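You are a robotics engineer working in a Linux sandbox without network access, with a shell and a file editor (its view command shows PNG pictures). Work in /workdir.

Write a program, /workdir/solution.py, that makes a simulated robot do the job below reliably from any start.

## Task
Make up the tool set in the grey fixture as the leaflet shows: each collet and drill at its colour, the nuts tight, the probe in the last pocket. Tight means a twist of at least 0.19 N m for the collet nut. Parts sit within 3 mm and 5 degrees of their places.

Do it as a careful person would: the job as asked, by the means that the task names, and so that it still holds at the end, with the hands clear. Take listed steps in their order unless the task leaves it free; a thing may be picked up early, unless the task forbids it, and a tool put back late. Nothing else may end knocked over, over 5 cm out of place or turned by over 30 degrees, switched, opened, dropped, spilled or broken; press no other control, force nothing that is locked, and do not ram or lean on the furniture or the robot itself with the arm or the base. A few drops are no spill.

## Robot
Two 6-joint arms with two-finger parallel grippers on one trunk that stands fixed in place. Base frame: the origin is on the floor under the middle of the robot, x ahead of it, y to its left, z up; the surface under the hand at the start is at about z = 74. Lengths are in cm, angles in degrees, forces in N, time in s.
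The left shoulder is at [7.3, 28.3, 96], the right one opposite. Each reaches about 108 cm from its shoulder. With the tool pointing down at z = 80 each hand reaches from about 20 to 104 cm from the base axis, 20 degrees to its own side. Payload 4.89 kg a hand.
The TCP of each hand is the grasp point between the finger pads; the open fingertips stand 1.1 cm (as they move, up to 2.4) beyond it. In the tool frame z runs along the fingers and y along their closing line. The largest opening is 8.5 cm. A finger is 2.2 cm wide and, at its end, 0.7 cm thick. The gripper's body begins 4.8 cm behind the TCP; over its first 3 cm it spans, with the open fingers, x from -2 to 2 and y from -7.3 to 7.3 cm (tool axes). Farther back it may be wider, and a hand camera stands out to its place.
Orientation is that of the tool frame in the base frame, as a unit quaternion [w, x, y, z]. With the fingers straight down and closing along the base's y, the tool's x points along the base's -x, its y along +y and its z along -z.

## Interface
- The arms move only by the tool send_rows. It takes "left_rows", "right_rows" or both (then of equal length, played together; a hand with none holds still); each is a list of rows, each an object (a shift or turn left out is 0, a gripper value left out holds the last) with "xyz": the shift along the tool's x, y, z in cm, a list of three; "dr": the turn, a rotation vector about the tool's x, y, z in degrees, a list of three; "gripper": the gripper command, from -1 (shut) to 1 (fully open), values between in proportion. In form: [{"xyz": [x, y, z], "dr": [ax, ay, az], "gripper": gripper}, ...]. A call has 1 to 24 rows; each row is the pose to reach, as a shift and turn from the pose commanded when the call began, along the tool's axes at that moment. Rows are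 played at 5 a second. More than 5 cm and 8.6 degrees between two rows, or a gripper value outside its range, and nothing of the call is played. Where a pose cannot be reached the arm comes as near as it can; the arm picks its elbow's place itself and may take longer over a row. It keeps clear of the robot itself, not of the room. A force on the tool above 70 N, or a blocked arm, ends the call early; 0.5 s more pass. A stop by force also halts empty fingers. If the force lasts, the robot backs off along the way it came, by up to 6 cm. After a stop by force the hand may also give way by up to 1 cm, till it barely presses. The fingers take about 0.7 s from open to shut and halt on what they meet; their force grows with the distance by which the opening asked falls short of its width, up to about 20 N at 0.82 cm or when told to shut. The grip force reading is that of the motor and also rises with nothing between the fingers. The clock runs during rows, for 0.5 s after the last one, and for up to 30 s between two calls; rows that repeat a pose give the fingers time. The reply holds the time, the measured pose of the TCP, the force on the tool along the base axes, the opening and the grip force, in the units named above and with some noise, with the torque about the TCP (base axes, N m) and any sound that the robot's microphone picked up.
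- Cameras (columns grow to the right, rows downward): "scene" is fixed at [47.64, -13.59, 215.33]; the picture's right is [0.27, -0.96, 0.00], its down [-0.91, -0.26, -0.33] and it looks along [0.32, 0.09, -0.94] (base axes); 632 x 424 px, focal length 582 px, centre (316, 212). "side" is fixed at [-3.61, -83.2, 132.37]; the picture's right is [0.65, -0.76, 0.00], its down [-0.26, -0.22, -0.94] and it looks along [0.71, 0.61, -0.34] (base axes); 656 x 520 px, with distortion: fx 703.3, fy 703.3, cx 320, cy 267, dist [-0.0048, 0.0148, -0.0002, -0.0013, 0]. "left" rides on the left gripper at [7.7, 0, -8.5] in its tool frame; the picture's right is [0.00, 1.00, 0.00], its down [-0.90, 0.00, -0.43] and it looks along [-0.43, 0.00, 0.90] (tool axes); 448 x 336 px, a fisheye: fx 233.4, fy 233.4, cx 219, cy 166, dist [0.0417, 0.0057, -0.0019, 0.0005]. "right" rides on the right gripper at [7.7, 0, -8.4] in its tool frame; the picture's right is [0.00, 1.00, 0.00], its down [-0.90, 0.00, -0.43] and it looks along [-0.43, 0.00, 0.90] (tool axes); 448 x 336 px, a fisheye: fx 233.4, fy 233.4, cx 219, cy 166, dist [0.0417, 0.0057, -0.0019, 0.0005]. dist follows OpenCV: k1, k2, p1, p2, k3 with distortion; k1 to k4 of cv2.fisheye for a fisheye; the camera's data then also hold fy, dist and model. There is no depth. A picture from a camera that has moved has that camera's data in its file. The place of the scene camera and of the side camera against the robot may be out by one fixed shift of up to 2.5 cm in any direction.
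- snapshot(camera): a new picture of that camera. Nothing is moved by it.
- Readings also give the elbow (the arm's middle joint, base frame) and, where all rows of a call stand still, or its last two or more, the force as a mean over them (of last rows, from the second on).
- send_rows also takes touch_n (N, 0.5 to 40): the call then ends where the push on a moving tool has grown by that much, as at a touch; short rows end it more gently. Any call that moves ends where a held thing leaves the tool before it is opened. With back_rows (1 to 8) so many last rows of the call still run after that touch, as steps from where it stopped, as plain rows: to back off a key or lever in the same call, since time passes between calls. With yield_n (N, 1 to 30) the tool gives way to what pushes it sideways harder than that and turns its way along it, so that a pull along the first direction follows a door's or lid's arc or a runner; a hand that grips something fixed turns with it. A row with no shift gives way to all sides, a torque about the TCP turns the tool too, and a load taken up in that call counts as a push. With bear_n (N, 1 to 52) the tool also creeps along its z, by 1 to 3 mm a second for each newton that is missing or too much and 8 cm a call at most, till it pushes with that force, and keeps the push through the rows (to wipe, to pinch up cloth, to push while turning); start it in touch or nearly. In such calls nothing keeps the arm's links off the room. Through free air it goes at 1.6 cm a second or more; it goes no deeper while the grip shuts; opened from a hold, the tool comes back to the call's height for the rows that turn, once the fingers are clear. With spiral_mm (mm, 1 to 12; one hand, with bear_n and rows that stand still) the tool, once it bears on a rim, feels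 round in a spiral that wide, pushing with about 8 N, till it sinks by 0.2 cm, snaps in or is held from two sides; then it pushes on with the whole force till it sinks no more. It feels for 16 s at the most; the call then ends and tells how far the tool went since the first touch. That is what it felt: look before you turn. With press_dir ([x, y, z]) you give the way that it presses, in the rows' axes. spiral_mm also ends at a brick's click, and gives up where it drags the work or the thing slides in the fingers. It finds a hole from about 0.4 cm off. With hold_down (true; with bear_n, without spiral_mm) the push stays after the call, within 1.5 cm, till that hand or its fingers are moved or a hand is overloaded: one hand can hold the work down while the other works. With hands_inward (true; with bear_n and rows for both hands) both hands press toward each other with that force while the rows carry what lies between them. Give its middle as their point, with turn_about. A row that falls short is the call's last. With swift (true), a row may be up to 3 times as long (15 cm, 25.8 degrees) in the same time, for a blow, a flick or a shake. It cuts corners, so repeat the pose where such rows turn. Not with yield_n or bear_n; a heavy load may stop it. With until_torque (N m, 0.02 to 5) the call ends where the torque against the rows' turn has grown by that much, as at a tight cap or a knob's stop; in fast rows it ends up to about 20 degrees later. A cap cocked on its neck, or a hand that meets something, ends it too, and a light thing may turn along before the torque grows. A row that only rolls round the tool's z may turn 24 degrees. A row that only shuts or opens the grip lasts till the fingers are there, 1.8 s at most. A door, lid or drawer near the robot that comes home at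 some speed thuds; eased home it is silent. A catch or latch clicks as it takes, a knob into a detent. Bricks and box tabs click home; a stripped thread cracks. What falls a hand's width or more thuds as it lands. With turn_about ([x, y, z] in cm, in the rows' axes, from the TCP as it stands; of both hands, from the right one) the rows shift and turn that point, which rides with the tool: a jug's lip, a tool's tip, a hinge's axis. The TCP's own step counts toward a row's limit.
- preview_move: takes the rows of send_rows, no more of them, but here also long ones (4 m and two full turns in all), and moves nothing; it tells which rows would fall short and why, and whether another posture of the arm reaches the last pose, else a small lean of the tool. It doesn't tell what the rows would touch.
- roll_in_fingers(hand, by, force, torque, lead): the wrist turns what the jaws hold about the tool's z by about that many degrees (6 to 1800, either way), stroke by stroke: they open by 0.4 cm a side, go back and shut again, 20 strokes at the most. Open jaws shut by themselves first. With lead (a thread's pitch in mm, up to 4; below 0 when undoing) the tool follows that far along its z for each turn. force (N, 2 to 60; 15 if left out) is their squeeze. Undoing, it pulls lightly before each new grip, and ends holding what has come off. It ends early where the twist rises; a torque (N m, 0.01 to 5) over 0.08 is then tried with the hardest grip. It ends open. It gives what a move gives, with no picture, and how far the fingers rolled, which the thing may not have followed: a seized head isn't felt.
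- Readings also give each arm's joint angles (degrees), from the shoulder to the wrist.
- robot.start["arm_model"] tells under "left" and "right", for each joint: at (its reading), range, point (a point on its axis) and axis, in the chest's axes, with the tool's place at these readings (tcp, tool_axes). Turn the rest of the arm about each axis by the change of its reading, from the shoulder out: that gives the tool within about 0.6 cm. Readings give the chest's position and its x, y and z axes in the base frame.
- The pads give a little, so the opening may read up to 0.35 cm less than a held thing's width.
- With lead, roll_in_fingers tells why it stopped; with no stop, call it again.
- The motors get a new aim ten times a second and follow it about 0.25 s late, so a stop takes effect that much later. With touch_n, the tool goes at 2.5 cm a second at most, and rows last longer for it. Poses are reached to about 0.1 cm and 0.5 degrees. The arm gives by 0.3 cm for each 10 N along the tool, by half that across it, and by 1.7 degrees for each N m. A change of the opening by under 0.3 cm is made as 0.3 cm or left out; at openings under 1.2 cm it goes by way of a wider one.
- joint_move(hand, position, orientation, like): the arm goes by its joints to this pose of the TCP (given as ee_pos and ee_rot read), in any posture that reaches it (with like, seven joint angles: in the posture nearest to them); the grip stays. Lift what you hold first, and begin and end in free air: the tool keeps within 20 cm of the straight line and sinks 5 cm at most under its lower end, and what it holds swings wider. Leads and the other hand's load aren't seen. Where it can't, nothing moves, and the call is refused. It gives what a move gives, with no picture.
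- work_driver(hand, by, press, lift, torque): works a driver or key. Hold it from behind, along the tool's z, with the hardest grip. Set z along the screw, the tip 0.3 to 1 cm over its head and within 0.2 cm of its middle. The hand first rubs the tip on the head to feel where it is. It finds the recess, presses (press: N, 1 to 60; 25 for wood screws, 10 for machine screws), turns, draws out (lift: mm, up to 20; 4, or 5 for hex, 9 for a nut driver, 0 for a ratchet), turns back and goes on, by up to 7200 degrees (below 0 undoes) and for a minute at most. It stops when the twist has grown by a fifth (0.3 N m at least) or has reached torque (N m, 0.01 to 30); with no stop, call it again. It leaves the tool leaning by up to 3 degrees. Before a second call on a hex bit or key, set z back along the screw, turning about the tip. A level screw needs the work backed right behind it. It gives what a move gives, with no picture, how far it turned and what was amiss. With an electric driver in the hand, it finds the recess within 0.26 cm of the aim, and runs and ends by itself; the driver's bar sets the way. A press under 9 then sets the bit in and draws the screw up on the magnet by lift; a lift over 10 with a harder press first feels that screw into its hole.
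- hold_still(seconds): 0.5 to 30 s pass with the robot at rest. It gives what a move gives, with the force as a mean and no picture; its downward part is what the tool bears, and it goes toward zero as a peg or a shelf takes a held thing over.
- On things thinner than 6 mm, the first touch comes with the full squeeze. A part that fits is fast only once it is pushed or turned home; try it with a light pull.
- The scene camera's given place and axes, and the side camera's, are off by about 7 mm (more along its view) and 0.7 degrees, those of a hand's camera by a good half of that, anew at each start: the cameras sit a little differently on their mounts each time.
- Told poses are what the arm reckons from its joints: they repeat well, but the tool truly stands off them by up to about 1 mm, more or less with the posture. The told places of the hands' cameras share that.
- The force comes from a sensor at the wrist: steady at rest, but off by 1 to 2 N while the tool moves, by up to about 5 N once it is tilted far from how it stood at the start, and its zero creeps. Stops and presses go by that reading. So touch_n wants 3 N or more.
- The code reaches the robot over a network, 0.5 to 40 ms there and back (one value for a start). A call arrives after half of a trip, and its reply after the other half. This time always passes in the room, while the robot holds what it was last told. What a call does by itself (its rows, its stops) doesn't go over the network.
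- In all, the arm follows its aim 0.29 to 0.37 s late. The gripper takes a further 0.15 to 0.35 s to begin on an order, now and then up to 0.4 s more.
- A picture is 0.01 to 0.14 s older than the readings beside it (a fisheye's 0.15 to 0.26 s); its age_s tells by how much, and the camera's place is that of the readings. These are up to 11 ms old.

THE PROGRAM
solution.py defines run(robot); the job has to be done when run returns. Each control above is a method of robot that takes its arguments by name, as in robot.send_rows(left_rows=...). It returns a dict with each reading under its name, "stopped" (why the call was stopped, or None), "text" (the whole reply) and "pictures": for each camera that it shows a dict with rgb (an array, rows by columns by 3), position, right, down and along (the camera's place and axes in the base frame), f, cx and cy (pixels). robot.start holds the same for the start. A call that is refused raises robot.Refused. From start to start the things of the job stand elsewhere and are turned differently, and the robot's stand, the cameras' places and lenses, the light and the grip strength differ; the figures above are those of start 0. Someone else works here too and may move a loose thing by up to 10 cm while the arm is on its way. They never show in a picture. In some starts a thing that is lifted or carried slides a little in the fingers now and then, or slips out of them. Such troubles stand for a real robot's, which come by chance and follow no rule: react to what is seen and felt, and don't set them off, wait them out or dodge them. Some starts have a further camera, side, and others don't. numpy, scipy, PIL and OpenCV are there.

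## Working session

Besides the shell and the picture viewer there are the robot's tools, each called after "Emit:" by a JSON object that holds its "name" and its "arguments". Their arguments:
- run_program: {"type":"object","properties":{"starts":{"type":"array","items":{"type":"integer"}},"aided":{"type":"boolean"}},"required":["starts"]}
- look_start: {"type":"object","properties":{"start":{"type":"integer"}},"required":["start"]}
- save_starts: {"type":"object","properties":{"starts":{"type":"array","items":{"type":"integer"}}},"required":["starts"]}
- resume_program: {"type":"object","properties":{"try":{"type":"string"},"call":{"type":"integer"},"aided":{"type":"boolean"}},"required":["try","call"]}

Start 0 reads:
t: 0.0
left_ee_pos: [66.9, 34.22, 107.61]
left_ee_rot: [0.0, 0.0, 1.0, 0.0]
left_wrist_force: [0.0, 0.0, 0.0]
left_torque: [0.0, 0.0, 0.0]
left_grip_width: 8.53
left_grasp_force: 0.0
left_joint angles: [-5.3, 15.1, 0.0, 82.6, 97.7, 90.0, -5.3]
left_elbow: [17.09, 42.3, 137.0]
right_ee_pos: [59.09, -23.59, 104.87]
right_ee_rot: [0.0, 0.0, 1.0, 0.0]
right_wrist_force: [0.0, 0.0, 0.0]
right_torque: [0.0, 0.0, 0.0]
right_grip_width: 8.53
right_grasp_force: 0.1
right_joint angles: [5.3, 8.7, 0.0, 94.5, 103.2, 90.0, 5.3]
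right_elbow: [12.3, -40.7, 137.99]
chest position: [0.01, -0.0, 96.01]
chest axes: [[1.0, 0.0, 0.0], [0.0, 1.0, 0.0], [0.0, 0.0, 1.0]]
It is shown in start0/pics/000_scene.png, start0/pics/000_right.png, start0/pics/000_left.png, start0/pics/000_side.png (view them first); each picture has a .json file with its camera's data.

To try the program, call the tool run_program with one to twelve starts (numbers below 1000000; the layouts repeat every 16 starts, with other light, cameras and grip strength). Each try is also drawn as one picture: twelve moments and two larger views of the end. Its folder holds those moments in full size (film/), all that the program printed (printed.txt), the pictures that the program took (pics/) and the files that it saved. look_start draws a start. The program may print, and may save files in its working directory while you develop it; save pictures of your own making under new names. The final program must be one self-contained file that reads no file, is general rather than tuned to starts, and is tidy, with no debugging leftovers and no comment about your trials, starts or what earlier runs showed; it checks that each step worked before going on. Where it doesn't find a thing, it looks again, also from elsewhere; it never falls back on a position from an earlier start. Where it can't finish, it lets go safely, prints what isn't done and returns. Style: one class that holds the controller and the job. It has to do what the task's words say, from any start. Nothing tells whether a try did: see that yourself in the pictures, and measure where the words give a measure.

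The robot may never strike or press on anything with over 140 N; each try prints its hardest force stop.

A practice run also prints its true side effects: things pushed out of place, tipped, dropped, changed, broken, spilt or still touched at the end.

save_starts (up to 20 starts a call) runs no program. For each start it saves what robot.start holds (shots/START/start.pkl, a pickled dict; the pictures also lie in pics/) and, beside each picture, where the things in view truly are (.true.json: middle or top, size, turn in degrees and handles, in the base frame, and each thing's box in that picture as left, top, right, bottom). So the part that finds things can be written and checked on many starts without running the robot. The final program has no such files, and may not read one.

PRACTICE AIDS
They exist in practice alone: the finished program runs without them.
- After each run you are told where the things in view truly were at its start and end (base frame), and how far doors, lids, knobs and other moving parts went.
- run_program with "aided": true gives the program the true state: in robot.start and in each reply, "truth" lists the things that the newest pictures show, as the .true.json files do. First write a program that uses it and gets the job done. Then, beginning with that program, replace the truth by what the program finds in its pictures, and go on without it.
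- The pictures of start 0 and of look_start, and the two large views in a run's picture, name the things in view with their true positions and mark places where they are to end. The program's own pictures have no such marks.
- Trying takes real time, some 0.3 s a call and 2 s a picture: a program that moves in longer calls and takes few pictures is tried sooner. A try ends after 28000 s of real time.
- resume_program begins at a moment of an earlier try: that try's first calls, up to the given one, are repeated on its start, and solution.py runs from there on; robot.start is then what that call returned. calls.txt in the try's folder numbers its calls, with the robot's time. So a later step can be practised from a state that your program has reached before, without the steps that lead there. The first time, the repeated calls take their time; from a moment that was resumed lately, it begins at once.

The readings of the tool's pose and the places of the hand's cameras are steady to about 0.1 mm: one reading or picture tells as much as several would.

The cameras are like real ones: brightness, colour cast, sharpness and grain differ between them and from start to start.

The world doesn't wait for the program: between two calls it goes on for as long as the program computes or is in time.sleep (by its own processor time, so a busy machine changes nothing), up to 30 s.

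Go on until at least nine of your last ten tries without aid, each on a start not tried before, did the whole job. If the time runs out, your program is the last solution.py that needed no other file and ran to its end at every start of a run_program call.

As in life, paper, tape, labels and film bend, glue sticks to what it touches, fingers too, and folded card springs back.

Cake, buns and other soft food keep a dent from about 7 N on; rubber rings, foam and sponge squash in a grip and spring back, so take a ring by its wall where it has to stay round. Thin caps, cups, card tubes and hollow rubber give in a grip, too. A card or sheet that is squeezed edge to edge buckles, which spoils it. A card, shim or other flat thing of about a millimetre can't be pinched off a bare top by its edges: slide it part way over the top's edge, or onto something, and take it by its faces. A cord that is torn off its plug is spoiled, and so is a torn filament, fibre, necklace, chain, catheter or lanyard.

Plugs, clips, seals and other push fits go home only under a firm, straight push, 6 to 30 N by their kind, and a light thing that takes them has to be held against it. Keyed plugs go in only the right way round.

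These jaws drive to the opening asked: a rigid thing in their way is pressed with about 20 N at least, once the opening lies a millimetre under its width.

```bash
cd /workdir; ls -laR . | head -50; cat start0/pics/*.json; nproc; python3 -V
```

```text
.:
total 16
drwxr-xr-x  4 agent agent 4096 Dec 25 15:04 .
drwxr-xr-x 22 root  root  4096 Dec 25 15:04 ..
drwxr-xr-x  2 agent agent 4096 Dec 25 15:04 pics
drwxr-xr-x  3 agent agent 4096 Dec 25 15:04 start0

./pics:
total 8
drwxr-xr-x 2 agent agent 4096 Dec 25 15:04 .
drwxr-xr-x 4 agent agent 4096 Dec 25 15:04 ..

./start0:
total 12
drwxr-xr-x 3 agent agent 4096 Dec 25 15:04 .
drwxr-xr-x 4 agent agent 4096 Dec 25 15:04 ..
drwxr-xr-x 2 agent agent 4096 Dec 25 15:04 pics

./start0/pics:
total 1300
drwxr-xr-x 2 agent agent   4096 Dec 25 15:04 .
drwxr-xr-x 3 agent agent   4096 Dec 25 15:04 ..
-rw-r--r-- 1 agent agent    269 Jan  1  1970 000_left.json
-rw-r--r-- 1 agent agent 213596 Jan  1  1970 000_left.png
-rw-r--r-- 1 agent agent    270 Jan  1  1970 000_right.json
-rw-r--r-- 1 agent agent 217659 Jan  1  1970 000_right.png
-rw-r--r-- 1 agent agent    196 Jan  1  1970 000_scene.json
-rw-r--r-- 1 agent agent 377654 Jan  1  1970 000_scene.png
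-rw-r--r-- 1 agent agent    274 Jan  1  1970 000_side.json
-rw-r--r-- 1 agent agent 485938 Jan  1  1970 000_side.png
{"position": [59.28, 34.26, 116.03], "right": [0.0003, 1.0, 0.0019], "down": [0.9025, -0.0012, 0.4308], "along": [0.4308, 0.0016, -0.9025], "f": 233.4, "cx": 219.0, "cy": 166.0, "fy": 233.4, "dist": [0.0417, 0.0057, -0.0019, 0.0005], "model": "fisheye", "age_s": 0.183}{"position": [51.38, -23.62, 113.27], "right": [0.0002, 1.0, 0.0022], "down": [0.9028, -0.0012, 0.4303], "along": [0.4303, 0.0019, -0.9028], "f": 233.4, "cx": 219.0, "cy": 166.0, "fy": 233.4, "dist": [0.0417, 0.0057, -0.0019, 0.0005], "model": "fisheye", "age_s": 0.193}{"position": [47.64, -13.59, 215.33], "right": [0.2728, -0.9621, 0.0], "down": [-0.9072, -0.2573, -0.3328], "along": [0.3201, 0.0908, -0.943], "f": 582.5, "cx": 316.0, "cy": 212.0, "age_s": 0.018}{"position": [-3.61, -83.2, 132.37], "right": [0.6506, -0.7594, 0.0], "down": [-0.258, -0.221, -0.9405], "along": [0.7142, 0.6119, -0.3397], "f": 703.3, "cx": 320.0, "cy": 267.0, "fy": 703.3, "dist": [-0.0048, 0.0148, -0.0002, -0.0013, 0], "model": "radial", "age_s": 0.028}2
Python 3.13.15
```

View /workdir/start0/pics/000_scene.png

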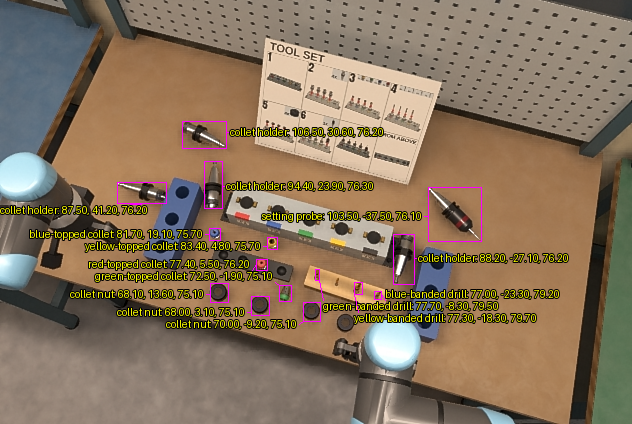

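View /workdir/start0/pics/000_right.png

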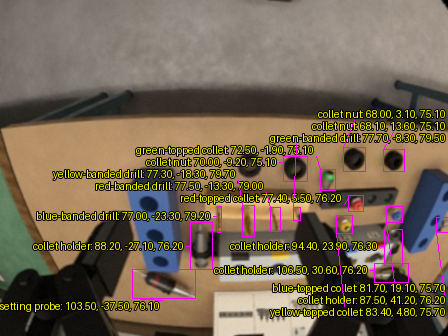

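View /workdir/start0/pics/000_left.png

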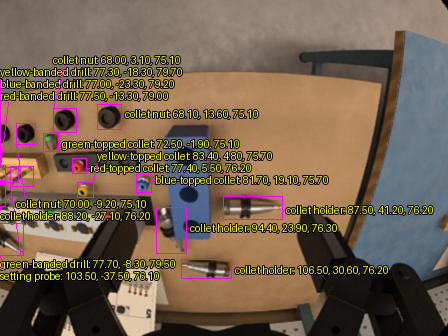

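View /workdir/start0/pics/000_side.png

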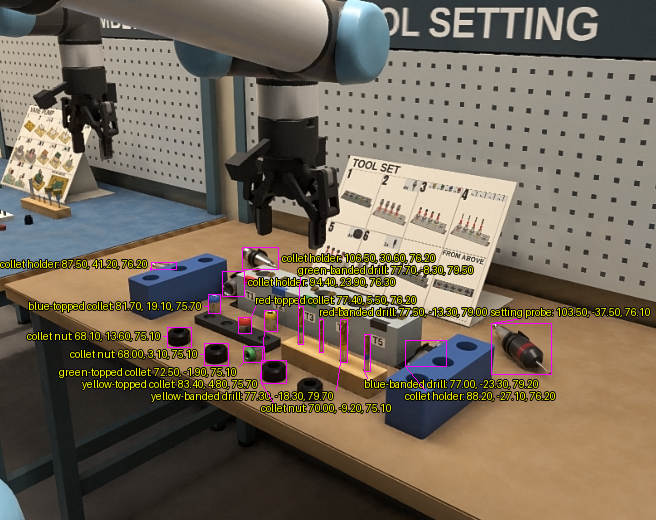

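Emit:
{"name": "save_starts", "arguments": {"starts": [0,1,2,3,4,5,6,7,8,9,10,11,12,13,14,15]}}

```text
shots/0: start.pkl, pics/000_scene.true.json, pics/000_right.true.json, pics/000_left.true.json, pics/000_side.true.json
shots/1: start.pkl, pics/000_scene.true.json, pics/000_right.true.json, pics/000_left.true.json, pics/000_side.true.json
shots/2: start.pkl, pics/000_scene.true.json, pics/000_right.true.json, pics/000_left.true.json, pics/000_side.true.json
shots/3: start.pkl, pics/000_scene.true.json, pics/000_right.true.json, pics/000_left.true.json, pics/000_side.true.json
shots/4: start.pkl, pics/000_scene.true.json, pics/000_right.true.json, pics/000_left.true.json, pics/000_side.true.json
shots/5: start.pkl, pics/000_scene.true.json, pics/000_right.true.json, pics/000_left.true.json, pics/000_side.true.json
shots/6: start.pkl, pics/000_scene.true.json, pics/000_right.true.json, pics/000_left.true.json, pics/000_side.true.json
shots/7: start.pkl, pics/000_scene.true.json, pics/000_right.true.json, pics/000_left.true.json, pics/000_side.true.json
shots/8: start.pkl, pics/000_scene.true.json, pics/000_right.true.json, pics/000_left.true.json, pics/000_side.true.json
shots/9: start.pkl, pics/000_scene.true.json, pics/000_right.true.json, pics/000_left.true.json, pics/000_side.true.json
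shots/10: start.pkl, pics/000_scene.true.json, pics/000_right.true.json, pics/000_left.true.json, pics/000_side.true.json
shots/11: start.pkl, pics/000_scene.true.json, pics/000_right.true.json, pics/000_left.true.json, pics/000_side.true.json
shots/12: start.pkl, pics/000_scene.true.json, pics/000_right.true.json, pics/000_left.true.json, pics/000_side.true.json
shots/13: start.pkl, pics/000_scene.true.json, pics/000_right.true.json, pics/000_left.true.json, pics/000_side.true.json
shots/14: start.pkl, pics/000_scene.true.json, pics/000_right.true.json, pics/000_left.true.json, pics/000_side.true.json
shots/15: start.pkl, pics/000_scene.true.json, pics/000_right.true.json, pics/000_left.true.json, pics/000_side.true.json
```

```bash
cd /workdir; ls shots/0 shots/0/pics; for f in shots/0/pics/*.true.json; do echo $f; cat $f; echo; done; python3 -c "
import pickle
d=pickle.load(open('shots/0/start.pkl','rb'))
for k,v in d.items():
    if k=='pictures':
        for c,p in v.items(): print(c,{a:(b if a!='rgb' else b.shape) for a,b in p.items()})
    else: print(k,v)
"; pip list 2>/dev/null; free -g
```

```text
shots/0:
pics
start.pkl

shots/0/pics:
000_left.json
000_left.png
000_left.true.json
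000_right.json
000_right.png
000_right.true.json
000_scene.json
000_scene.png
000_scene.true.json
000_side.json
000_side.png
000_side.true.json
shots/0/pics/000_left.true.json
{"time_s": 0.0, "things": [{"name": "collet holder", "centre": [106.5, 30.6, 76.2], "size": [4.3, 4.6, 12.4], "yaw": 78.0, "tilt": 90, "foot_top_z": [74.0, 78.3], "box": [181, 259, 231, 278]}, {"name": "red-topped collet", "centre": [77.4, 5.5, 76.2], "size": [2.5, 2.5, 3.5], "yaw": -90.0, "tilt": 0, "foot_top_z": [74.5, 78.0], "box": [72, 158, 86, 173]}, {"name": "red-banded drill", "centre": [77.5, -13.3, 79.0], "size": [0.6, 0.6, 8.8], "yaw": -92.0, "tilt": 0, "foot_top_z": [74.6, 83.4], "box": [-1, 167, 18, 182]}, {"name": "collet holder", "centre": [94.4, 23.9, 76.3], "size": [4.3, 4.6, 12.4], "yaw": -75.0, "tilt": 90, "foot_top_z": [73.7, 78.9], "box": [156, 207, 186, 253]}, {"name": "blue-topped collet", "centre": [81.7, 19.1, 75.7], "size": [2.5, 2.5, 3.5], "yaw": -152.0, "tilt": 0, "foot_top_z": [74.0, 77.5], "box": [136, 174, 151, 192]}, {"name": "blue-banded drill", "centre": [77.0, -23.3, 79.2], "size": [0.8, 0.8, 9.3], "yaw": -92.0, "tilt": 0, "foot_top_z": [74.6, 83.9], "box": [-27, 165, -7, 180]}, {"name": "collet holder", "centre": [87.5, 41.2, 76.2], "size": [4.3, 4.6, 12.4], "yaw": -91.0, "tilt": 90, "foot_top_z": [74.0, 78.3], "box": [223, 196, 282, 219]}, {"name": "green-topped collet", "centre": [72.5, -1.9, 75.1], "size": [2.5, 2.5, 3.5], "yaw": -97.0, "tilt": 83, "foot_top_z": [73.1, 77.1], "box": [43, 133, 58, 151]}, {"name": "green-banded drill", "centre": [77.7, -8.3, 79.5], "size": [1.0, 1.0, 9.8], "yaw": -92.0, "tilt": 0, "foot_top_z": [74.6, 84.4], "box": [10, 166, 33, 186]}, {"name": "collet holder", "centre": [88.2, -27.1, 76.2], "size": [4.3, 4.6, 12.4], "yaw": -1.0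, "tilt": 90, "foot_top_z": [74.0, 78.3], "box": [-8, 180, 5, 206]}, {"name": "yellow-topped collet", "centre": [83.4, 4.8, 75.7], "size": [2.5, 2.5, 3.5], "yaw": 6.0, "tilt": 0, "foot_top_z": [74.0, 77.5], "box": [77, 182, 93, 197]}, {"name": "yellow-banded drill", "centre": [77.3, -18.3, 79.7], "size": [1.2, 1.2, 10.3], "yaw": -92.0, "tilt": 0, "foot_top_z": [74.6, 84.9], "box": [-19, 165, 5, 184]}, {"name": "setting probe", "centre": [103.5, -37.5, 76.1], "size": [4.3, 4.6, 18.6], "yaw": 57.0, "tilt": 92, "foot_top_z": [73.7, 78.6], "box": [-17, 223, 23, 255]}, {"name": "collet nut", "centre": [68.1, 13.6, 75.1], "size": [4.2, 4.2, 2.2], "yaw": 124.0, "tilt": 0, "foot_top_z": [74.0, 76.3], "box": [97, 104, 121, 129]}, {"name": "collet nut", "centre": [68.0, 3.1, 75.1], "size": [4.2, 4.2, 2.2], "yaw": -85.0, "tilt": 0, "foot_top_z": [74.0, 76.3], "box": [53, 108, 76, 132]}, {"name": "collet nut", "centre": [70.0, -9.2, 75.1], "size": [4.2, 4.2, 2.2], "yaw": -86.0, "tilt": 0, "foot_top_z": [74.0, 76.3], "box": [16, 123, 35, 144]}]}
shots/0/pics/000_right.true.json
{"time_s": 0.0, "things": [{"name": "collet holder", "centre": [106.5, 30.6, 76.2], "size": [4.3, 4.6, 12.4], "yaw": 78.0, "tilt": 90, "foot_top_z": [74.0, 78.3], "box": [374, 263, 408, 282]}, {"name": "red-topped collet", "centre": [77.4, 5.5, 76.2], "size": [2.5, 2.5, 3.5], "yaw": -90.0, "tilt": 0, "foot_top_z": [74.5, 78.0], "box": [348, 195, 363, 211]}, {"name": "red-banded drill", "centre": [77.5, -13.3, 79.0], "size": [0.6, 0.6, 8.8], "yaw": -92.0, "tilt": 0, "foot_top_z": [74.6, 83.4], "box": [270, 207, 280, 231]}, {"name": "collet holder", "centre": [94.4, 23.9, 76.3], "size": [4.3, 4.6, 12.4], "yaw": -75.0, "tilt": 90, "foot_top_z": [73.7, 78.9], "box": [384, 229, 402, 265]}, {"name": "blue-topped collet",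 "centre": [81.7, 19.1, 75.7], "size": [2.5, 2.5, 3.5], "yaw": -152.0, "tilt": 0, "foot_top_z": [74.0, 77.5], "box": [386, 206, 402, 222]}, {"name": "blue-banded drill", "centre": [77.0, -23.3, 79.2], "size": [0.8, 0.8, 9.3], "yaw": -92.0, "tilt": 0, "foot_top_z": [74.6, 83.9], "box": [217, 206, 221, 232]}, {"name": "collet holder", "centre": [87.5, 41.2, 76.2], "size": [4.3, 4.6, 12.4], "yaw": -91.0, "tilt": 90, "foot_top_z": [74.0, 78.3], "box": [436, 217, 453, 232]}, {"name": "green-topped collet", "centre": [72.5, -1.9, 75.1], "size": [2.5, 2.5, 3.5], "yaw": -97.0, "tilt": 83, "foot_top_z": [73.1, 77.1], "box": [320, 169, 335, 190]}, {"name": "green-banded drill", "centre": [77.7, -8.3, 79.5], "size": [1.0, 1.0, 9.8], "yaw": -92.0, "tilt": 0, "foot_top_z": [74.6, 84.4], "box": [293, 207, 300, 220]}, {"name": "collet holder", "centre": [88.2, -27.1, 76.2], "size": [4.3, 4.6, 12.4], "yaw": -1.0, "tilt": 90, "foot_top_z": [74.0, 78.3], "box": [190, 222, 212, 269]}, {"name": "yellow-topped collet", "centre": [83.4, 4.8, 75.7], "size": [2.5, 2.5, 3.5], "yaw": 6.0, "tilt": 0, "foot_top_z": [74.0, 77.5], "box": [336, 215, 352, 233]}, {"name": "yellow-banded drill", "centre": [77.3, -18.3, 79.7], "size": [1.2, 1.2, 10.3], "yaw": -92.0, "tilt": 0, "foot_top_z": [74.6, 84.9], "box": [242, 205, 254, 236]}, {"name": "setting probe", "centre": [103.5, -37.5, 76.1], "size": [4.3, 4.6, 18.6], "yaw": 57.0, "tilt": 92, "foot_top_z": [73.7, 78.6], "box": [132, 269, 195, 298]}, {"name": "collet nut", "centre": [68.1, 13.6, 75.1], "size": [4.2, 4.2, 2.2], "yaw": 124.0, "tilt": 0, "foot_top_z": [74.0, 76.3], "box": [383, 149, 404, 171]}, {"name": "collet nut", "centre": [68.0, 3.1, 75.1], "size": [4.2, 4.2, 2.2], "yaw": -85.0, "tilt": 0, "foot_top_z": [74.0, 76.3], "box": [343, 147, 365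, 171]}, {"name": "collet nut", "centre": [70.0, -9.2, 75.1], "size": [4.2, 4.2, 2.2], "yaw": -86.0, "tilt": 0, "foot_top_z": [74.0, 76.3], "box": [283, 156, 307, 181]}]}
shots/0/pics/000_scene.true.json
{"time_s": 0.0, "things": [{"name": "collet holder", "centre": [106.5, 30.6, 76.2], "size": [4.3, 4.6, 12.4], "yaw": 78.0, "tilt": 90, "foot_top_z": [74.0, 78.3], "box": [182, 121, 226, 148]}, {"name": "red-topped collet", "centre": [77.4, 5.5, 76.2], "size": [2.5, 2.5, 3.5], "yaw": -90.0, "tilt": 0, "foot_top_z": [74.5, 78.0], "box": [256, 259, 267, 270]}, {"name": "red-banded drill", "centre": [77.5, -13.3, 79.0], "size": [0.6, 0.6, 8.8], "yaw": -92.0, "tilt": 0, "foot_top_z": [74.6, 83.4]}, {"name": "collet holder", "centre": [94.4, 23.9, 76.3], "size": [4.3, 4.6, 12.4], "yaw": -75.0, "tilt": 90, "foot_top_z": [73.7, 78.9], "box": [204, 161, 222, 208]}, {"name": "blue-topped collet", "centre": [81.7, 19.1, 75.7], "size": [2.5, 2.5, 3.5], "yaw": -152.0, "tilt": 0, "foot_top_z": [74.0, 77.5], "box": [209, 228, 220, 240]}, {"name": "blue-banded drill", "centre": [77.0, -23.3, 79.2], "size": [0.8, 0.8, 9.3], "yaw": -92.0, "tilt": 0, "foot_top_z": [74.6, 83.9], "box": [374, 291, 381, 299]}, {"name": "collet holder", "centre": [87.5, 41.2, 76.2], "size": [4.3, 4.6, 12.4], "yaw": -91.0, "tilt": 90, "foot_top_z": [74.0, 78.3], "box": [117, 182, 166, 203]}, {"name": "green-topped collet", "centre": [72.5, -1.9, 75.1], "size": [2.5, 2.5, 3.5], "yaw": -97.0, "tilt": 83, "foot_top_z": [73.1, 77.1], "box": [279, 285, 291, 301]}, {"name": "green-banded drill", "centre": [77.7, -8.3, 79.5], "size": [1.0, 1.0, 9.8], "yaw": -92.0, "tilt": 0, "foot_top_z": [74.6, 84.4], "box": [315, 269, 319, 280]}, {"name": "collet holder", "centre": [88.2, -27.1, 76.2], "size": [4.3, 4.6, 12.4], "yaw":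 -1.0, "tilt": 90, "foot_top_z": [74.0, 78.3], "box": [393, 234, 414, 284]}, {"name": "yellow-topped collet", "centre": [83.4, 4.8, 75.7], "size": [2.5, 2.5, 3.5], "yaw": 6.0, "tilt": 0, "foot_top_z": [74.0, 77.5], "box": [267, 237, 277, 249]}, {"name": "yellow-banded drill", "centre": [77.3, -18.3, 79.7], "size": [1.2, 1.2, 10.3], "yaw": -92.0, "tilt": 0, "foot_top_z": [74.6, 84.9], "box": [354, 282, 362, 294]}, {"name": "setting probe", "centre": [103.5, -37.5, 76.1], "size": [4.3, 4.6, 18.6], "yaw": 57.0, "tilt": 92, "foot_top_z": [73.7, 78.6], "box": [428, 187, 481, 241]}, {"name": "collet nut", "centre": [68.1, 13.6, 75.1], "size": [4.2, 4.2, 2.2], "yaw": 124.0, "tilt": 0, "foot_top_z": [74.0, 76.3], "box": [210, 283, 228, 302]}, {"name": "collet nut", "centre": [68.0, 3.1, 75.1], "size": [4.2, 4.2, 2.2], "yaw": -85.0, "tilt": 0, "foot_top_z": [74.0, 76.3], "box": [251, 296, 269, 315]}, {"name": "collet nut", "centre": [70.0, -9.2, 75.1], "size": [4.2, 4.2, 2.2], "yaw": -86.0, "tilt": 0, "foot_top_z": [74.0, 76.3], "box": [303, 302, 320, 321]}]}
shots/0/pics/000_side.true.json
{"time_s": 0.0, "things": [{"name": "collet holder", "centre": [106.5, 30.6, 76.2], "size": [4.3, 4.6, 12.4], "yaw": 78.0, "tilt": 90, "foot_top_z": [74.0, 78.3], "box": [242, 247, 278, 269]}, {"name": "red-topped collet", "centre": [77.4, 5.5, 76.2], "size": [2.5, 2.5, 3.5], "yaw": -90.0, "tilt": 0, "foot_top_z": [74.5, 78.0], "box": [238, 317, 251, 333]}, {"name": "red-banded drill", "centre": [77.5, -13.3, 79.0], "size": [0.6, 0.6, 8.8], "yaw": -92.0, "tilt": 0, "foot_top_z": [74.6, 83.4], "box": [319, 319, 323, 352]}, {"name": "collet holder", "centre": [94.4, 23.9, 76.3], "size": [4.3, 4.6, 12.4], "yaw": -75.0, "tilt": 90, "foot_top_z": [73.7, 78.9], "box": [222, 271, 244, 296]}, {"name":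 "blue-topped collet", "centre": [81.7, 19.1, 75.7], "size": [2.5, 2.5, 3.5], "yaw": -152.0, "tilt": 0, "foot_top_z": [74.0, 77.5], "box": [208, 294, 220, 313]}, {"name": "blue-banded drill", "centre": [77.0, -23.3, 79.2], "size": [0.8, 0.8, 9.3], "yaw": -92.0, "tilt": 0, "foot_top_z": [74.6, 83.9], "box": [364, 334, 370, 371]}, {"name": "collet holder", "centre": [87.5, 41.2, 76.2], "size": [4.3, 4.6, 12.4], "yaw": -91.0, "tilt": 90, "foot_top_z": [74.0, 78.3], "box": [151, 262, 176, 269]}, {"name": "green-topped collet", "centre": [72.5, -1.9, 75.1], "size": [2.5, 2.5, 3.5], "yaw": -97.0, "tilt": 83, "foot_top_z": [73.1, 77.1], "box": [243, 346, 264, 362]}, {"name": "green-banded drill", "centre": [77.7, -8.3, 79.5], "size": [1.0, 1.0, 9.8], "yaw": -92.0, "tilt": 0, "foot_top_z": [74.6, 84.4], "box": [298, 306, 303, 344]}, {"name": "collet holder", "centre": [88.2, -27.1, 76.2], "size": [4.3, 4.6, 12.4], "yaw": -1.0, "tilt": 90, "foot_top_z": [74.0, 78.3], "box": [405, 340, 446, 366]}, {"name": "yellow-topped collet", "centre": [83.4, 4.8, 75.7], "size": [2.5, 2.5, 3.5], "yaw": 6.0, "tilt": 0, "foot_top_z": [74.0, 77.5], "box": [264, 310, 277, 331]}, {"name": "yellow-banded drill", "centre": [77.3, -18.3, 79.7], "size": [1.2, 1.2, 10.3], "yaw": -92.0, "tilt": 0, "foot_top_z": [74.6, 84.9], "box": [340, 319, 347, 362]}, {"name": "setting probe", "centre": [103.5, -37.5, 76.1], "size": [4.3, 4.6, 18.6], "yaw": 57.0, "tilt": 92, "foot_top_z": [73.7, 78.6], "box": [491, 323, 551, 374]}, {"name": "collet nut", "centre": [68.1, 13.6, 75.1], "size": [4.2, 4.2, 2.2], "yaw": 124.0, "tilt": 0, "foot_top_z": [74.0, 76.3], "box": [167, 327, 191, 347]}, {"name": "collet nut", "centre": [68.0, 3.1, 75.1], "size": [4.2, 4.2, 2.2], "yaw": -85.0, "tilt": 0, "foot_top_z": [74.0, 76.3],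 "box": [204, 343, 228, 365]}, {"name": "collet nut", "centre": [70.0, -9.2, 75.1], "size": [4.2, 4.2, 2.2], "yaw": -86.0, "tilt": 0, "foot_top_z": [74.0, 76.3], "box": [261, 360, 286, 383]}]}
stopped None
text t: 0.0
left_ee_pos: [66.9, 34.22, 107.61]
left_ee_rot: [0.0, 0.0, 1.0, 0.0]
left_wrist_force: [0.0, 0.0, 0.0]
left_torque: [0.0, 0.0, 0.0]
left_grip_width: 8.53
left_grasp_force: 0.0
left_joint angles: [-5.3, 15.1, 0.0, 82.6, 97.7, 90.0, -5.3]
left_elbow: [17.09, 42.3, 137.0]
right_ee_pos: [59.09, -23.59, 104.87]
right_ee_rot: [0.0, 0.0, 1.0, 0.0]
right_wrist_force: [0.0, 0.0, 0.0]
right_torque: [0.0, 0.0, 0.0]
right_grip_width: 8.53
right_grasp_force: 0.1
right_joint angles: [5.3, 8.7, 0.0, 94.5, 103.2, 90.0, 5.3]
right_elbow: [12.3, -40.7, 137.99]
chest position: [0.01, -0.0, 96.01]
chest axes: [[1.0, 0.0, 0.0], [0.0, 1.0, 0.0], [0.0, 0.0, 1.0]]
t 0.0
left_ee_pos [66.9, 34.22, 107.61]
left_ee_rot [0.0, 0.0, 1.0, 0.0]
left_wrist_force [0.0, 0.0, 0.0]
left_torque [0.0, 0.0, 0.0]
left_grip_width 8.53
left_grasp_force 0.0
left_joint angles [-5.3, 15.1, 0.0, 82.6, 97.7, 90.0, -5.3]
left_elbow [17.09, 42.3, 137.0]
right_ee_pos [59.09, -23.59, 104.87]
right_ee_rot [0.0, 0.0, 1.0, 0.0]
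right_wrist_force [0.0, 0.0, 0.0]
right_torque [0.0, 0.0, 0.0]
right_grip_width 8.53
right_grasp_force 0.1
right_joint angles [5.3, 8.7, 0.0, 94.5, 103.2, 90.0, 5.3]
right_elbow [12.3, -40.7, 137.99]
chest position [0.01, -0.0, 96.01]
chest axes [[1.0, 0.0, 0.0], [0.0, 1.0, 0.0], [0.0, 0.0, 1.0]]
scene {'position': array([ 47.64, -13.59, 215.33]), 'right': array([ 0.2728, -0.9621,  0.    ]), 'down': array([-0.9072, -0.2573, -0.3328]), 'along': array([ 0.3201,  0.0908, -0.943 ]), 'f': 582.5, 'cx': 316.0, 'cy': 212.0, 'age_s': 0.018, 'rgb': (424, 632, 3)}
right {'position': array([ 51.38, -23.62, 113.27]), 'right': array([2.0e-04, 1.0e+00, 2.2e-03]), 'down': array([ 0.9028, -0.0012,  0.4303]), 'along': array([ 0.4303,  0.0019, -0.9028]), 'f': 233.4, 'cx': 219.0, 'cy': 166.0, 'fy': 233.4, 'dist': array([ 0.0417,  0.0057, -0.0019,  0.0005]), 'model': 'fisheye', 'age_s': 0.193, 'rgb': (336, 448, 3)}
left {'position': array([ 59.28,  34.26, 116.03]), 'right': array([3.0e-04, 1.0e+00, 1.9e-03]), 'down': array([ 0.9025, -0.0012,  0.4308]), 'along': array([ 0.4308,  0.0016, -0.9025]), 'f': 233.4, 'cx': 219.0, 'cy': 166.0, 'fy': 233.4, 'dist': array([ 0.0417,  0.0057, -0.0019,  0.0005]), 'model': 'fisheye', 'age_s': 0.183, 'rgb': (336, 448, 3)}
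side {'position': array([ -3.61, -83.2 , 132.37]), 'right': array([ 0.6506, -0.7594,  0.    ]), 'down': array([-0.258 , -0.221 , -0.9405]), 'along': array([ 0.7142,  0.6119, -0.3397]), 'f': 703.3, 'cx': 320.0, 'cy': 267.0, 'fy': 703.3, 'dist': array([-0.0048,  0.0148, -0.0002, -0.0013,  0.    ]), 'model': 'radial', 'age_s': 0.028, 'rgb': (520, 656, 3)}
arm_model {'left': {'at': [-5.32, 15.09, 0.0, 82.56, 97.68, 90.01, -5.35], 'range': [[-170.0, 170.0], [-95.0, 112.0], [0.0, 0.0], [2.0, 164.0], [-66.0, 273.0], [-170.0, 170.0], [-175.0, 175.0]], 'point': [[6.0, 42.0, 0.0], [7.28, 28.26, 0.0], [7.28, 28.26, 0.0], [17.08, 42.33, 41.03], [55.77, 45.93, 35.81], [56.95, 33.29, 35.81], [66.91, 34.22, 25.82]], 'axis': [[0.0, 0.0, -1.0], [-0.0928, 0.9957, 0.0], [0.0, 0.0, 0.0], [-0.0928, 0.9957, 0.0], [0.0928, -0.9957, 0.0], [0.9957, 0.0928, 0.0005], [-0.0005, -0.0002, 1.0]], 'slides': [False, False, False, False, False, False, False], 'tcp': [66.92, 34.22, 11.61], 'tool_axes': [[-1.0, 0.0004, -0.0005], [0.0004, 1.0, 0.0002], [0.0005, 0.0002, -1.0]]}, 'right': {'at': [5.32, 8.67, 0.0, 94.54, 103.21, 89.97, 5.34], 'range': [[-170.0, 170.0], [-95.0, 112.0], [0.0, 0.0], [2.0, 164.0], [-66.0, 273.0], [-170.0, 170.0], [-175.0, 175.0]], 'point': [[6.0, -42.0, 0.0], [4.72, -28.26, 0.0], [4.72, -28.26, 0.0], [12.31, -40.71, 42.01], [50.31, -37.17, 33.06], [49.13, -24.52, 33.06], [59.09, -23.59, 23.06]], 'axis': [[0.0, 0.0, 1.0], [-0.0928, 0.9957, 0.0], [0.0, 0.0, 0.0], [-0.0928, 0.9957, 0.0], [0.0928, -0.9957, 0.0], [-0.9957, -0.0928, -0.0001], [0.0001, 0.0005, -1.0]], 'slides': [False, False, False, False, False, False, False], 'tcp': [59.09, -23.58, 8.86], 'tool_axes': [[-1.0, 0.0003, -0.0001], [0.0003, 1.0, 0.0005], [0.0001, 0.0005, -1.0]]}}
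               total        used        free      shared  buff/cache   available
Mem:               3           0           3           0           0           3
Swap:              0           0           0
```

```bash
cd /workdir; mkdir -p v; cat > mont.py <<'E'
import pickle,cv2,numpy as np,sys
S={i:pickle.load(open(f'shots/{i}/start.pkl','rb')) for i in range(16)}
def up(a,s): return cv2.resize(a,None,fx=s,fy=s,interpolation=cv2.INTER_CUBIC)
for i in range(16):
    p=S[i]['pictures']; print(i,{c:(v['rgb'].shape, v['f'], np.round(v['position'],1).tolist()) for c,v in p.items()}, S[i]['left_ee_pos'],S[i]['right_ee_pos'],S[i]['chest position'])
a=S[0]['pictures']['scene']['rgb']
cv2.imwrite('v/leaf.png',up(a[25:195,245:455],6)[...,::-1])
a=S[0]['pictures']['side']['rgb']
cv2.imwrite('v/leaf2.png',up(a[140:440,120:560],3)[...,::-1])
E
python3 mont.py; python3 -c "
import cv2,scipy,numpy;print(cv2.__version__,scipy.__version__,numpy.__version__)
import importlib
for m in ['torch','sklearn','matplotlib','numba','skimage','mujoco']:
    try: importlib.import_module(m); print(m,'ok')
    except Exception as e: print(m,'no')
"; which gcc g++ cc
```

```text
0 {'scene': ((424, 632, 3), 582.5, [47.6, -13.6, 215.3]), 'right': ((336, 448, 3), 233.4, [51.4, -23.6, 113.3]), 'left': ((336, 448, 3), 233.4, [59.3, 34.3, 116.0]), 'side': ((520, 656, 3), 703.3, [-3.6, -83.2, 132.4])} [66.9, 34.22, 107.61] [59.09, -23.59, 104.87] [0.01, -0.0, 96.01]
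1 {'scene': ((424, 632, 3), 340.6, [62.8, 29.9, 181.4]), 'right': ((336, 448, 3), 233.4, [48.9, -23.0, 114.8]), 'left': ((336, 448, 3), 233.4, [50.0, 28.0, 113.6]), 'side': ((520, 656, 3), 703.3, [11.7, -100.6, 136.4])} [57.59, 27.98, 105.18] [56.59, -22.93, 106.4] [0.0, -0.0, 96.0]
2 {'scene': ((424, 632, 3), 392.8, [51.0, -26.8, 187.3]), 'right': ((336, 448, 3), 233.4, [50.4, -24.5, 112.1]), 'left': ((336, 448, 3), 233.4, [52.3, 19.4, 114.9]), 'side': ((520, 656, 3), 703.3, [5.2, -117.7, 130.5])} [60.04, 19.48, 106.44] [57.96, -24.52, 103.82] [-0.0, -0.01, 96.01]
3 {'scene': ((424, 632, 3), 442.5, [60.9, -14.3, 178.8]), 'right': ((336, 448, 3), 233.4, [45.1, -41.9, 117.6]), 'left': ((336, 448, 3), 233.4, [48.2, 2.6, 116.7]), 'side': ((520, 656, 3), 599.4, [58.0, -94.0, 127.3])} [55.95, 2.61, 108.24] [52.73, -41.86, 109.17] [0.01, 0.0, 96.0]
4 {'scene': ((424, 632, 3), 379.5, [87.0, -7.0, 189.4]), 'right': ((336, 448, 3), 233.4, [55.8, -21.6, 112.7]), 'left': ((336, 448, 3), 233.4, [52.8, 26.4, 113.7]), 'side': ((520, 656, 3), 571.6, [64.3, 94.0, 127.9])} [60.54, 26.32, 105.26] [63.49, -21.58, 104.27] [0.01, 0.01, 96.01]
5 {'scene': ((424, 632, 3), 480.2, [58.5, 6.2, 185.6]), 'right': ((336, 448, 3), 233.4, [43.4, -23.0, 117.1]), 'left': ((336, 448, 3), 233.4, [44.3, 20.9, 112.0]), 'side': ((520, 656, 3), 513.9, [22.6, -74.0, 109.1])} [51.98, 21.01, 103.55] [51.12, -23.04, 108.71] [0.01, -0.0, 95.99]
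6 {'scene': ((424, 632, 3), 505.9, [57.6, 23.0, 188.0]), 'right': ((336, 448, 3), 233.4, [53.7, -18.5, 116.0]), 'left': ((336, 448, 3), 233.4, [48.8, 22.9, 117.6]), 'side': ((520, 656, 3), 525.1, [26.6, 75.5, 131.5])} [56.55, 22.92, 109.23] [61.41, -18.54, 107.54] [0.0, -0.01, 95.99]
7 {'scene': ((424, 632, 3), 495.4, [44.2, 8.4, 178.1]), 'right': ((336, 448, 3), 233.4, [51.0, -21.5, 119.7]), 'left': ((336, 448, 3), 233.4, [44.7, 20.0, 114.8]), 'side': ((520, 656, 3), 680.3, [65.2, -89.0, 120.5])} [52.36, 20.04, 106.35] [58.7, -21.47, 111.25] [0.01, 0.02, 95.99]
8 {'scene': ((424, 632, 3), 541.6, [43.5, -12.6, 179.3]), 'right': ((336, 448, 3), 233.4, [50.2, -24.8, 114.2]), 'left': ((336, 448, 3), 233.4, [62.7, 37.8, 113.7]), 'side': ((520, 656, 3), 551.7, [28.6, -79.1, 109.2])} [70.31, 37.86, 105.31] [57.72, -24.87, 106.17] [-0.02, -0.01, 96.0]
9 {'scene': ((424, 632, 3), 499.3, [49.8, -1.2, 186.0]), 'right': ((336, 448, 3), 233.4, [57.3, -35.5, 117.3]), 'left': ((336, 448, 3), 233.4, [46.4, 15.1, 113.2]), 'side': ((520, 656, 3), 589.0, [45.6, 79.6, 120.7])} [53.99, 15.09, 104.78] [65.01, -35.53, 108.86] [0.0, -0.0, 95.99]
10 {'scene': ((424, 632, 3), 484.0, [38.6, -10.7, 182.5]), 'right': ((336, 448, 3), 233.4, [43.6, -22.5, 117.5]), 'left': ((336, 448, 3), 233.4, [49.7, 17.7, 112.4]), 'side': ((520, 656, 3), 585.0, [47.7, -92.3, 122.2])} [57.38, 17.71, 103.95] [51.38, -22.49, 109.02] [0.01, -0.01, 96.01]
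11 {'scene': ((424, 632, 3), 402.5, [78.7, 2.2, 195.1]), 'right': ((336, 448, 3), 233.4, [55.1, -30.1, 109.8]), 'left': ((336, 448, 3), 233.4, [44.4, 20.5, 116.1]), 'side': ((520, 656, 3), 563.6, [13.0, 69.4, 129.7])} [52.17, 20.48, 107.64] [62.71, -30.12, 101.31] [0.01, 0.01, 95.99]
12 {'scene': ((424, 632, 3), 547.9, [48.4, 4.9, 189.1]), 'right': ((336, 448, 3), 233.4, [45.8, -16.6, 112.0]), 'left': ((336, 448, 3), 233.4, [55.2, 33.0, 115.2]), 'side': ((520, 656, 3), 518.2, [66.3, -94.5, 126.1])} [62.83, 32.98, 106.82] [53.5, -16.63, 103.6] [-0.0, 0.01, 96.01]
13 {'scene': ((424, 632, 3), 429.6, [65.4, 25.8, 188.2]), 'right': ((336, 448, 3), 233.4, [45.5, -17.3, 120.4]), 'left': ((336, 448, 3), 233.4, [51.1, 24.4, 120.3]), 'side': ((520, 656, 3), 599.1, [35.8, -77.3, 129.0])} [58.75, 24.44, 111.92] [53.27, -17.33, 111.97] [-0.01, 0.01, 96.02]
14 {'scene': ((424, 632, 3), 504.1, [64.6, -10.7, 188.3]), 'right': ((336, 448, 3), 233.4, [52.3, -33.4, 116.7]), 'left': ((336, 448, 3), 233.4, [47.4, 10.7, 119.5]), 'side': ((520, 656, 3), 703.3, [10.2, -111.0, 138.2])} [55.05, 10.62, 111.12] [60.05, -33.44, 108.26] [-0.01, -0.0, 96.0]
15 {'scene': ((424, 632, 3), 335.8, [76.4, 3.4, 186.0]), 'right': ((336, 448, 3), 233.4, [47.8, -7.6, 118.6]), 'left': ((336, 448, 3), 233.4, [56.2, 39.6, 115.6]), 'side': ((520, 656, 3), 578.0, [57.8, -73.3, 129.0])} [63.83, 39.64, 107.15] [55.53, -7.54, 110.22] [0.01, 0.0, 96.01]
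4.12.0 1.16.1 2.3.5
torch no
sklearn no
matplotlib no
numba no
skimage no
mujoco okwhich: no gcc in (/usr/local/sbin:/usr/local/bin:/usr/sbin:/usr/bin:/sbin:/bin)
which: no g++ in (/usr/local/sbin:/usr/local/bin:/usr/sbin:/usr/bin:/sbin:/bin)
which: no cc in (/usr/local/sbin:/usr/local/bin:/usr/sbin:/usr/bin:/sbin:/bin)
```

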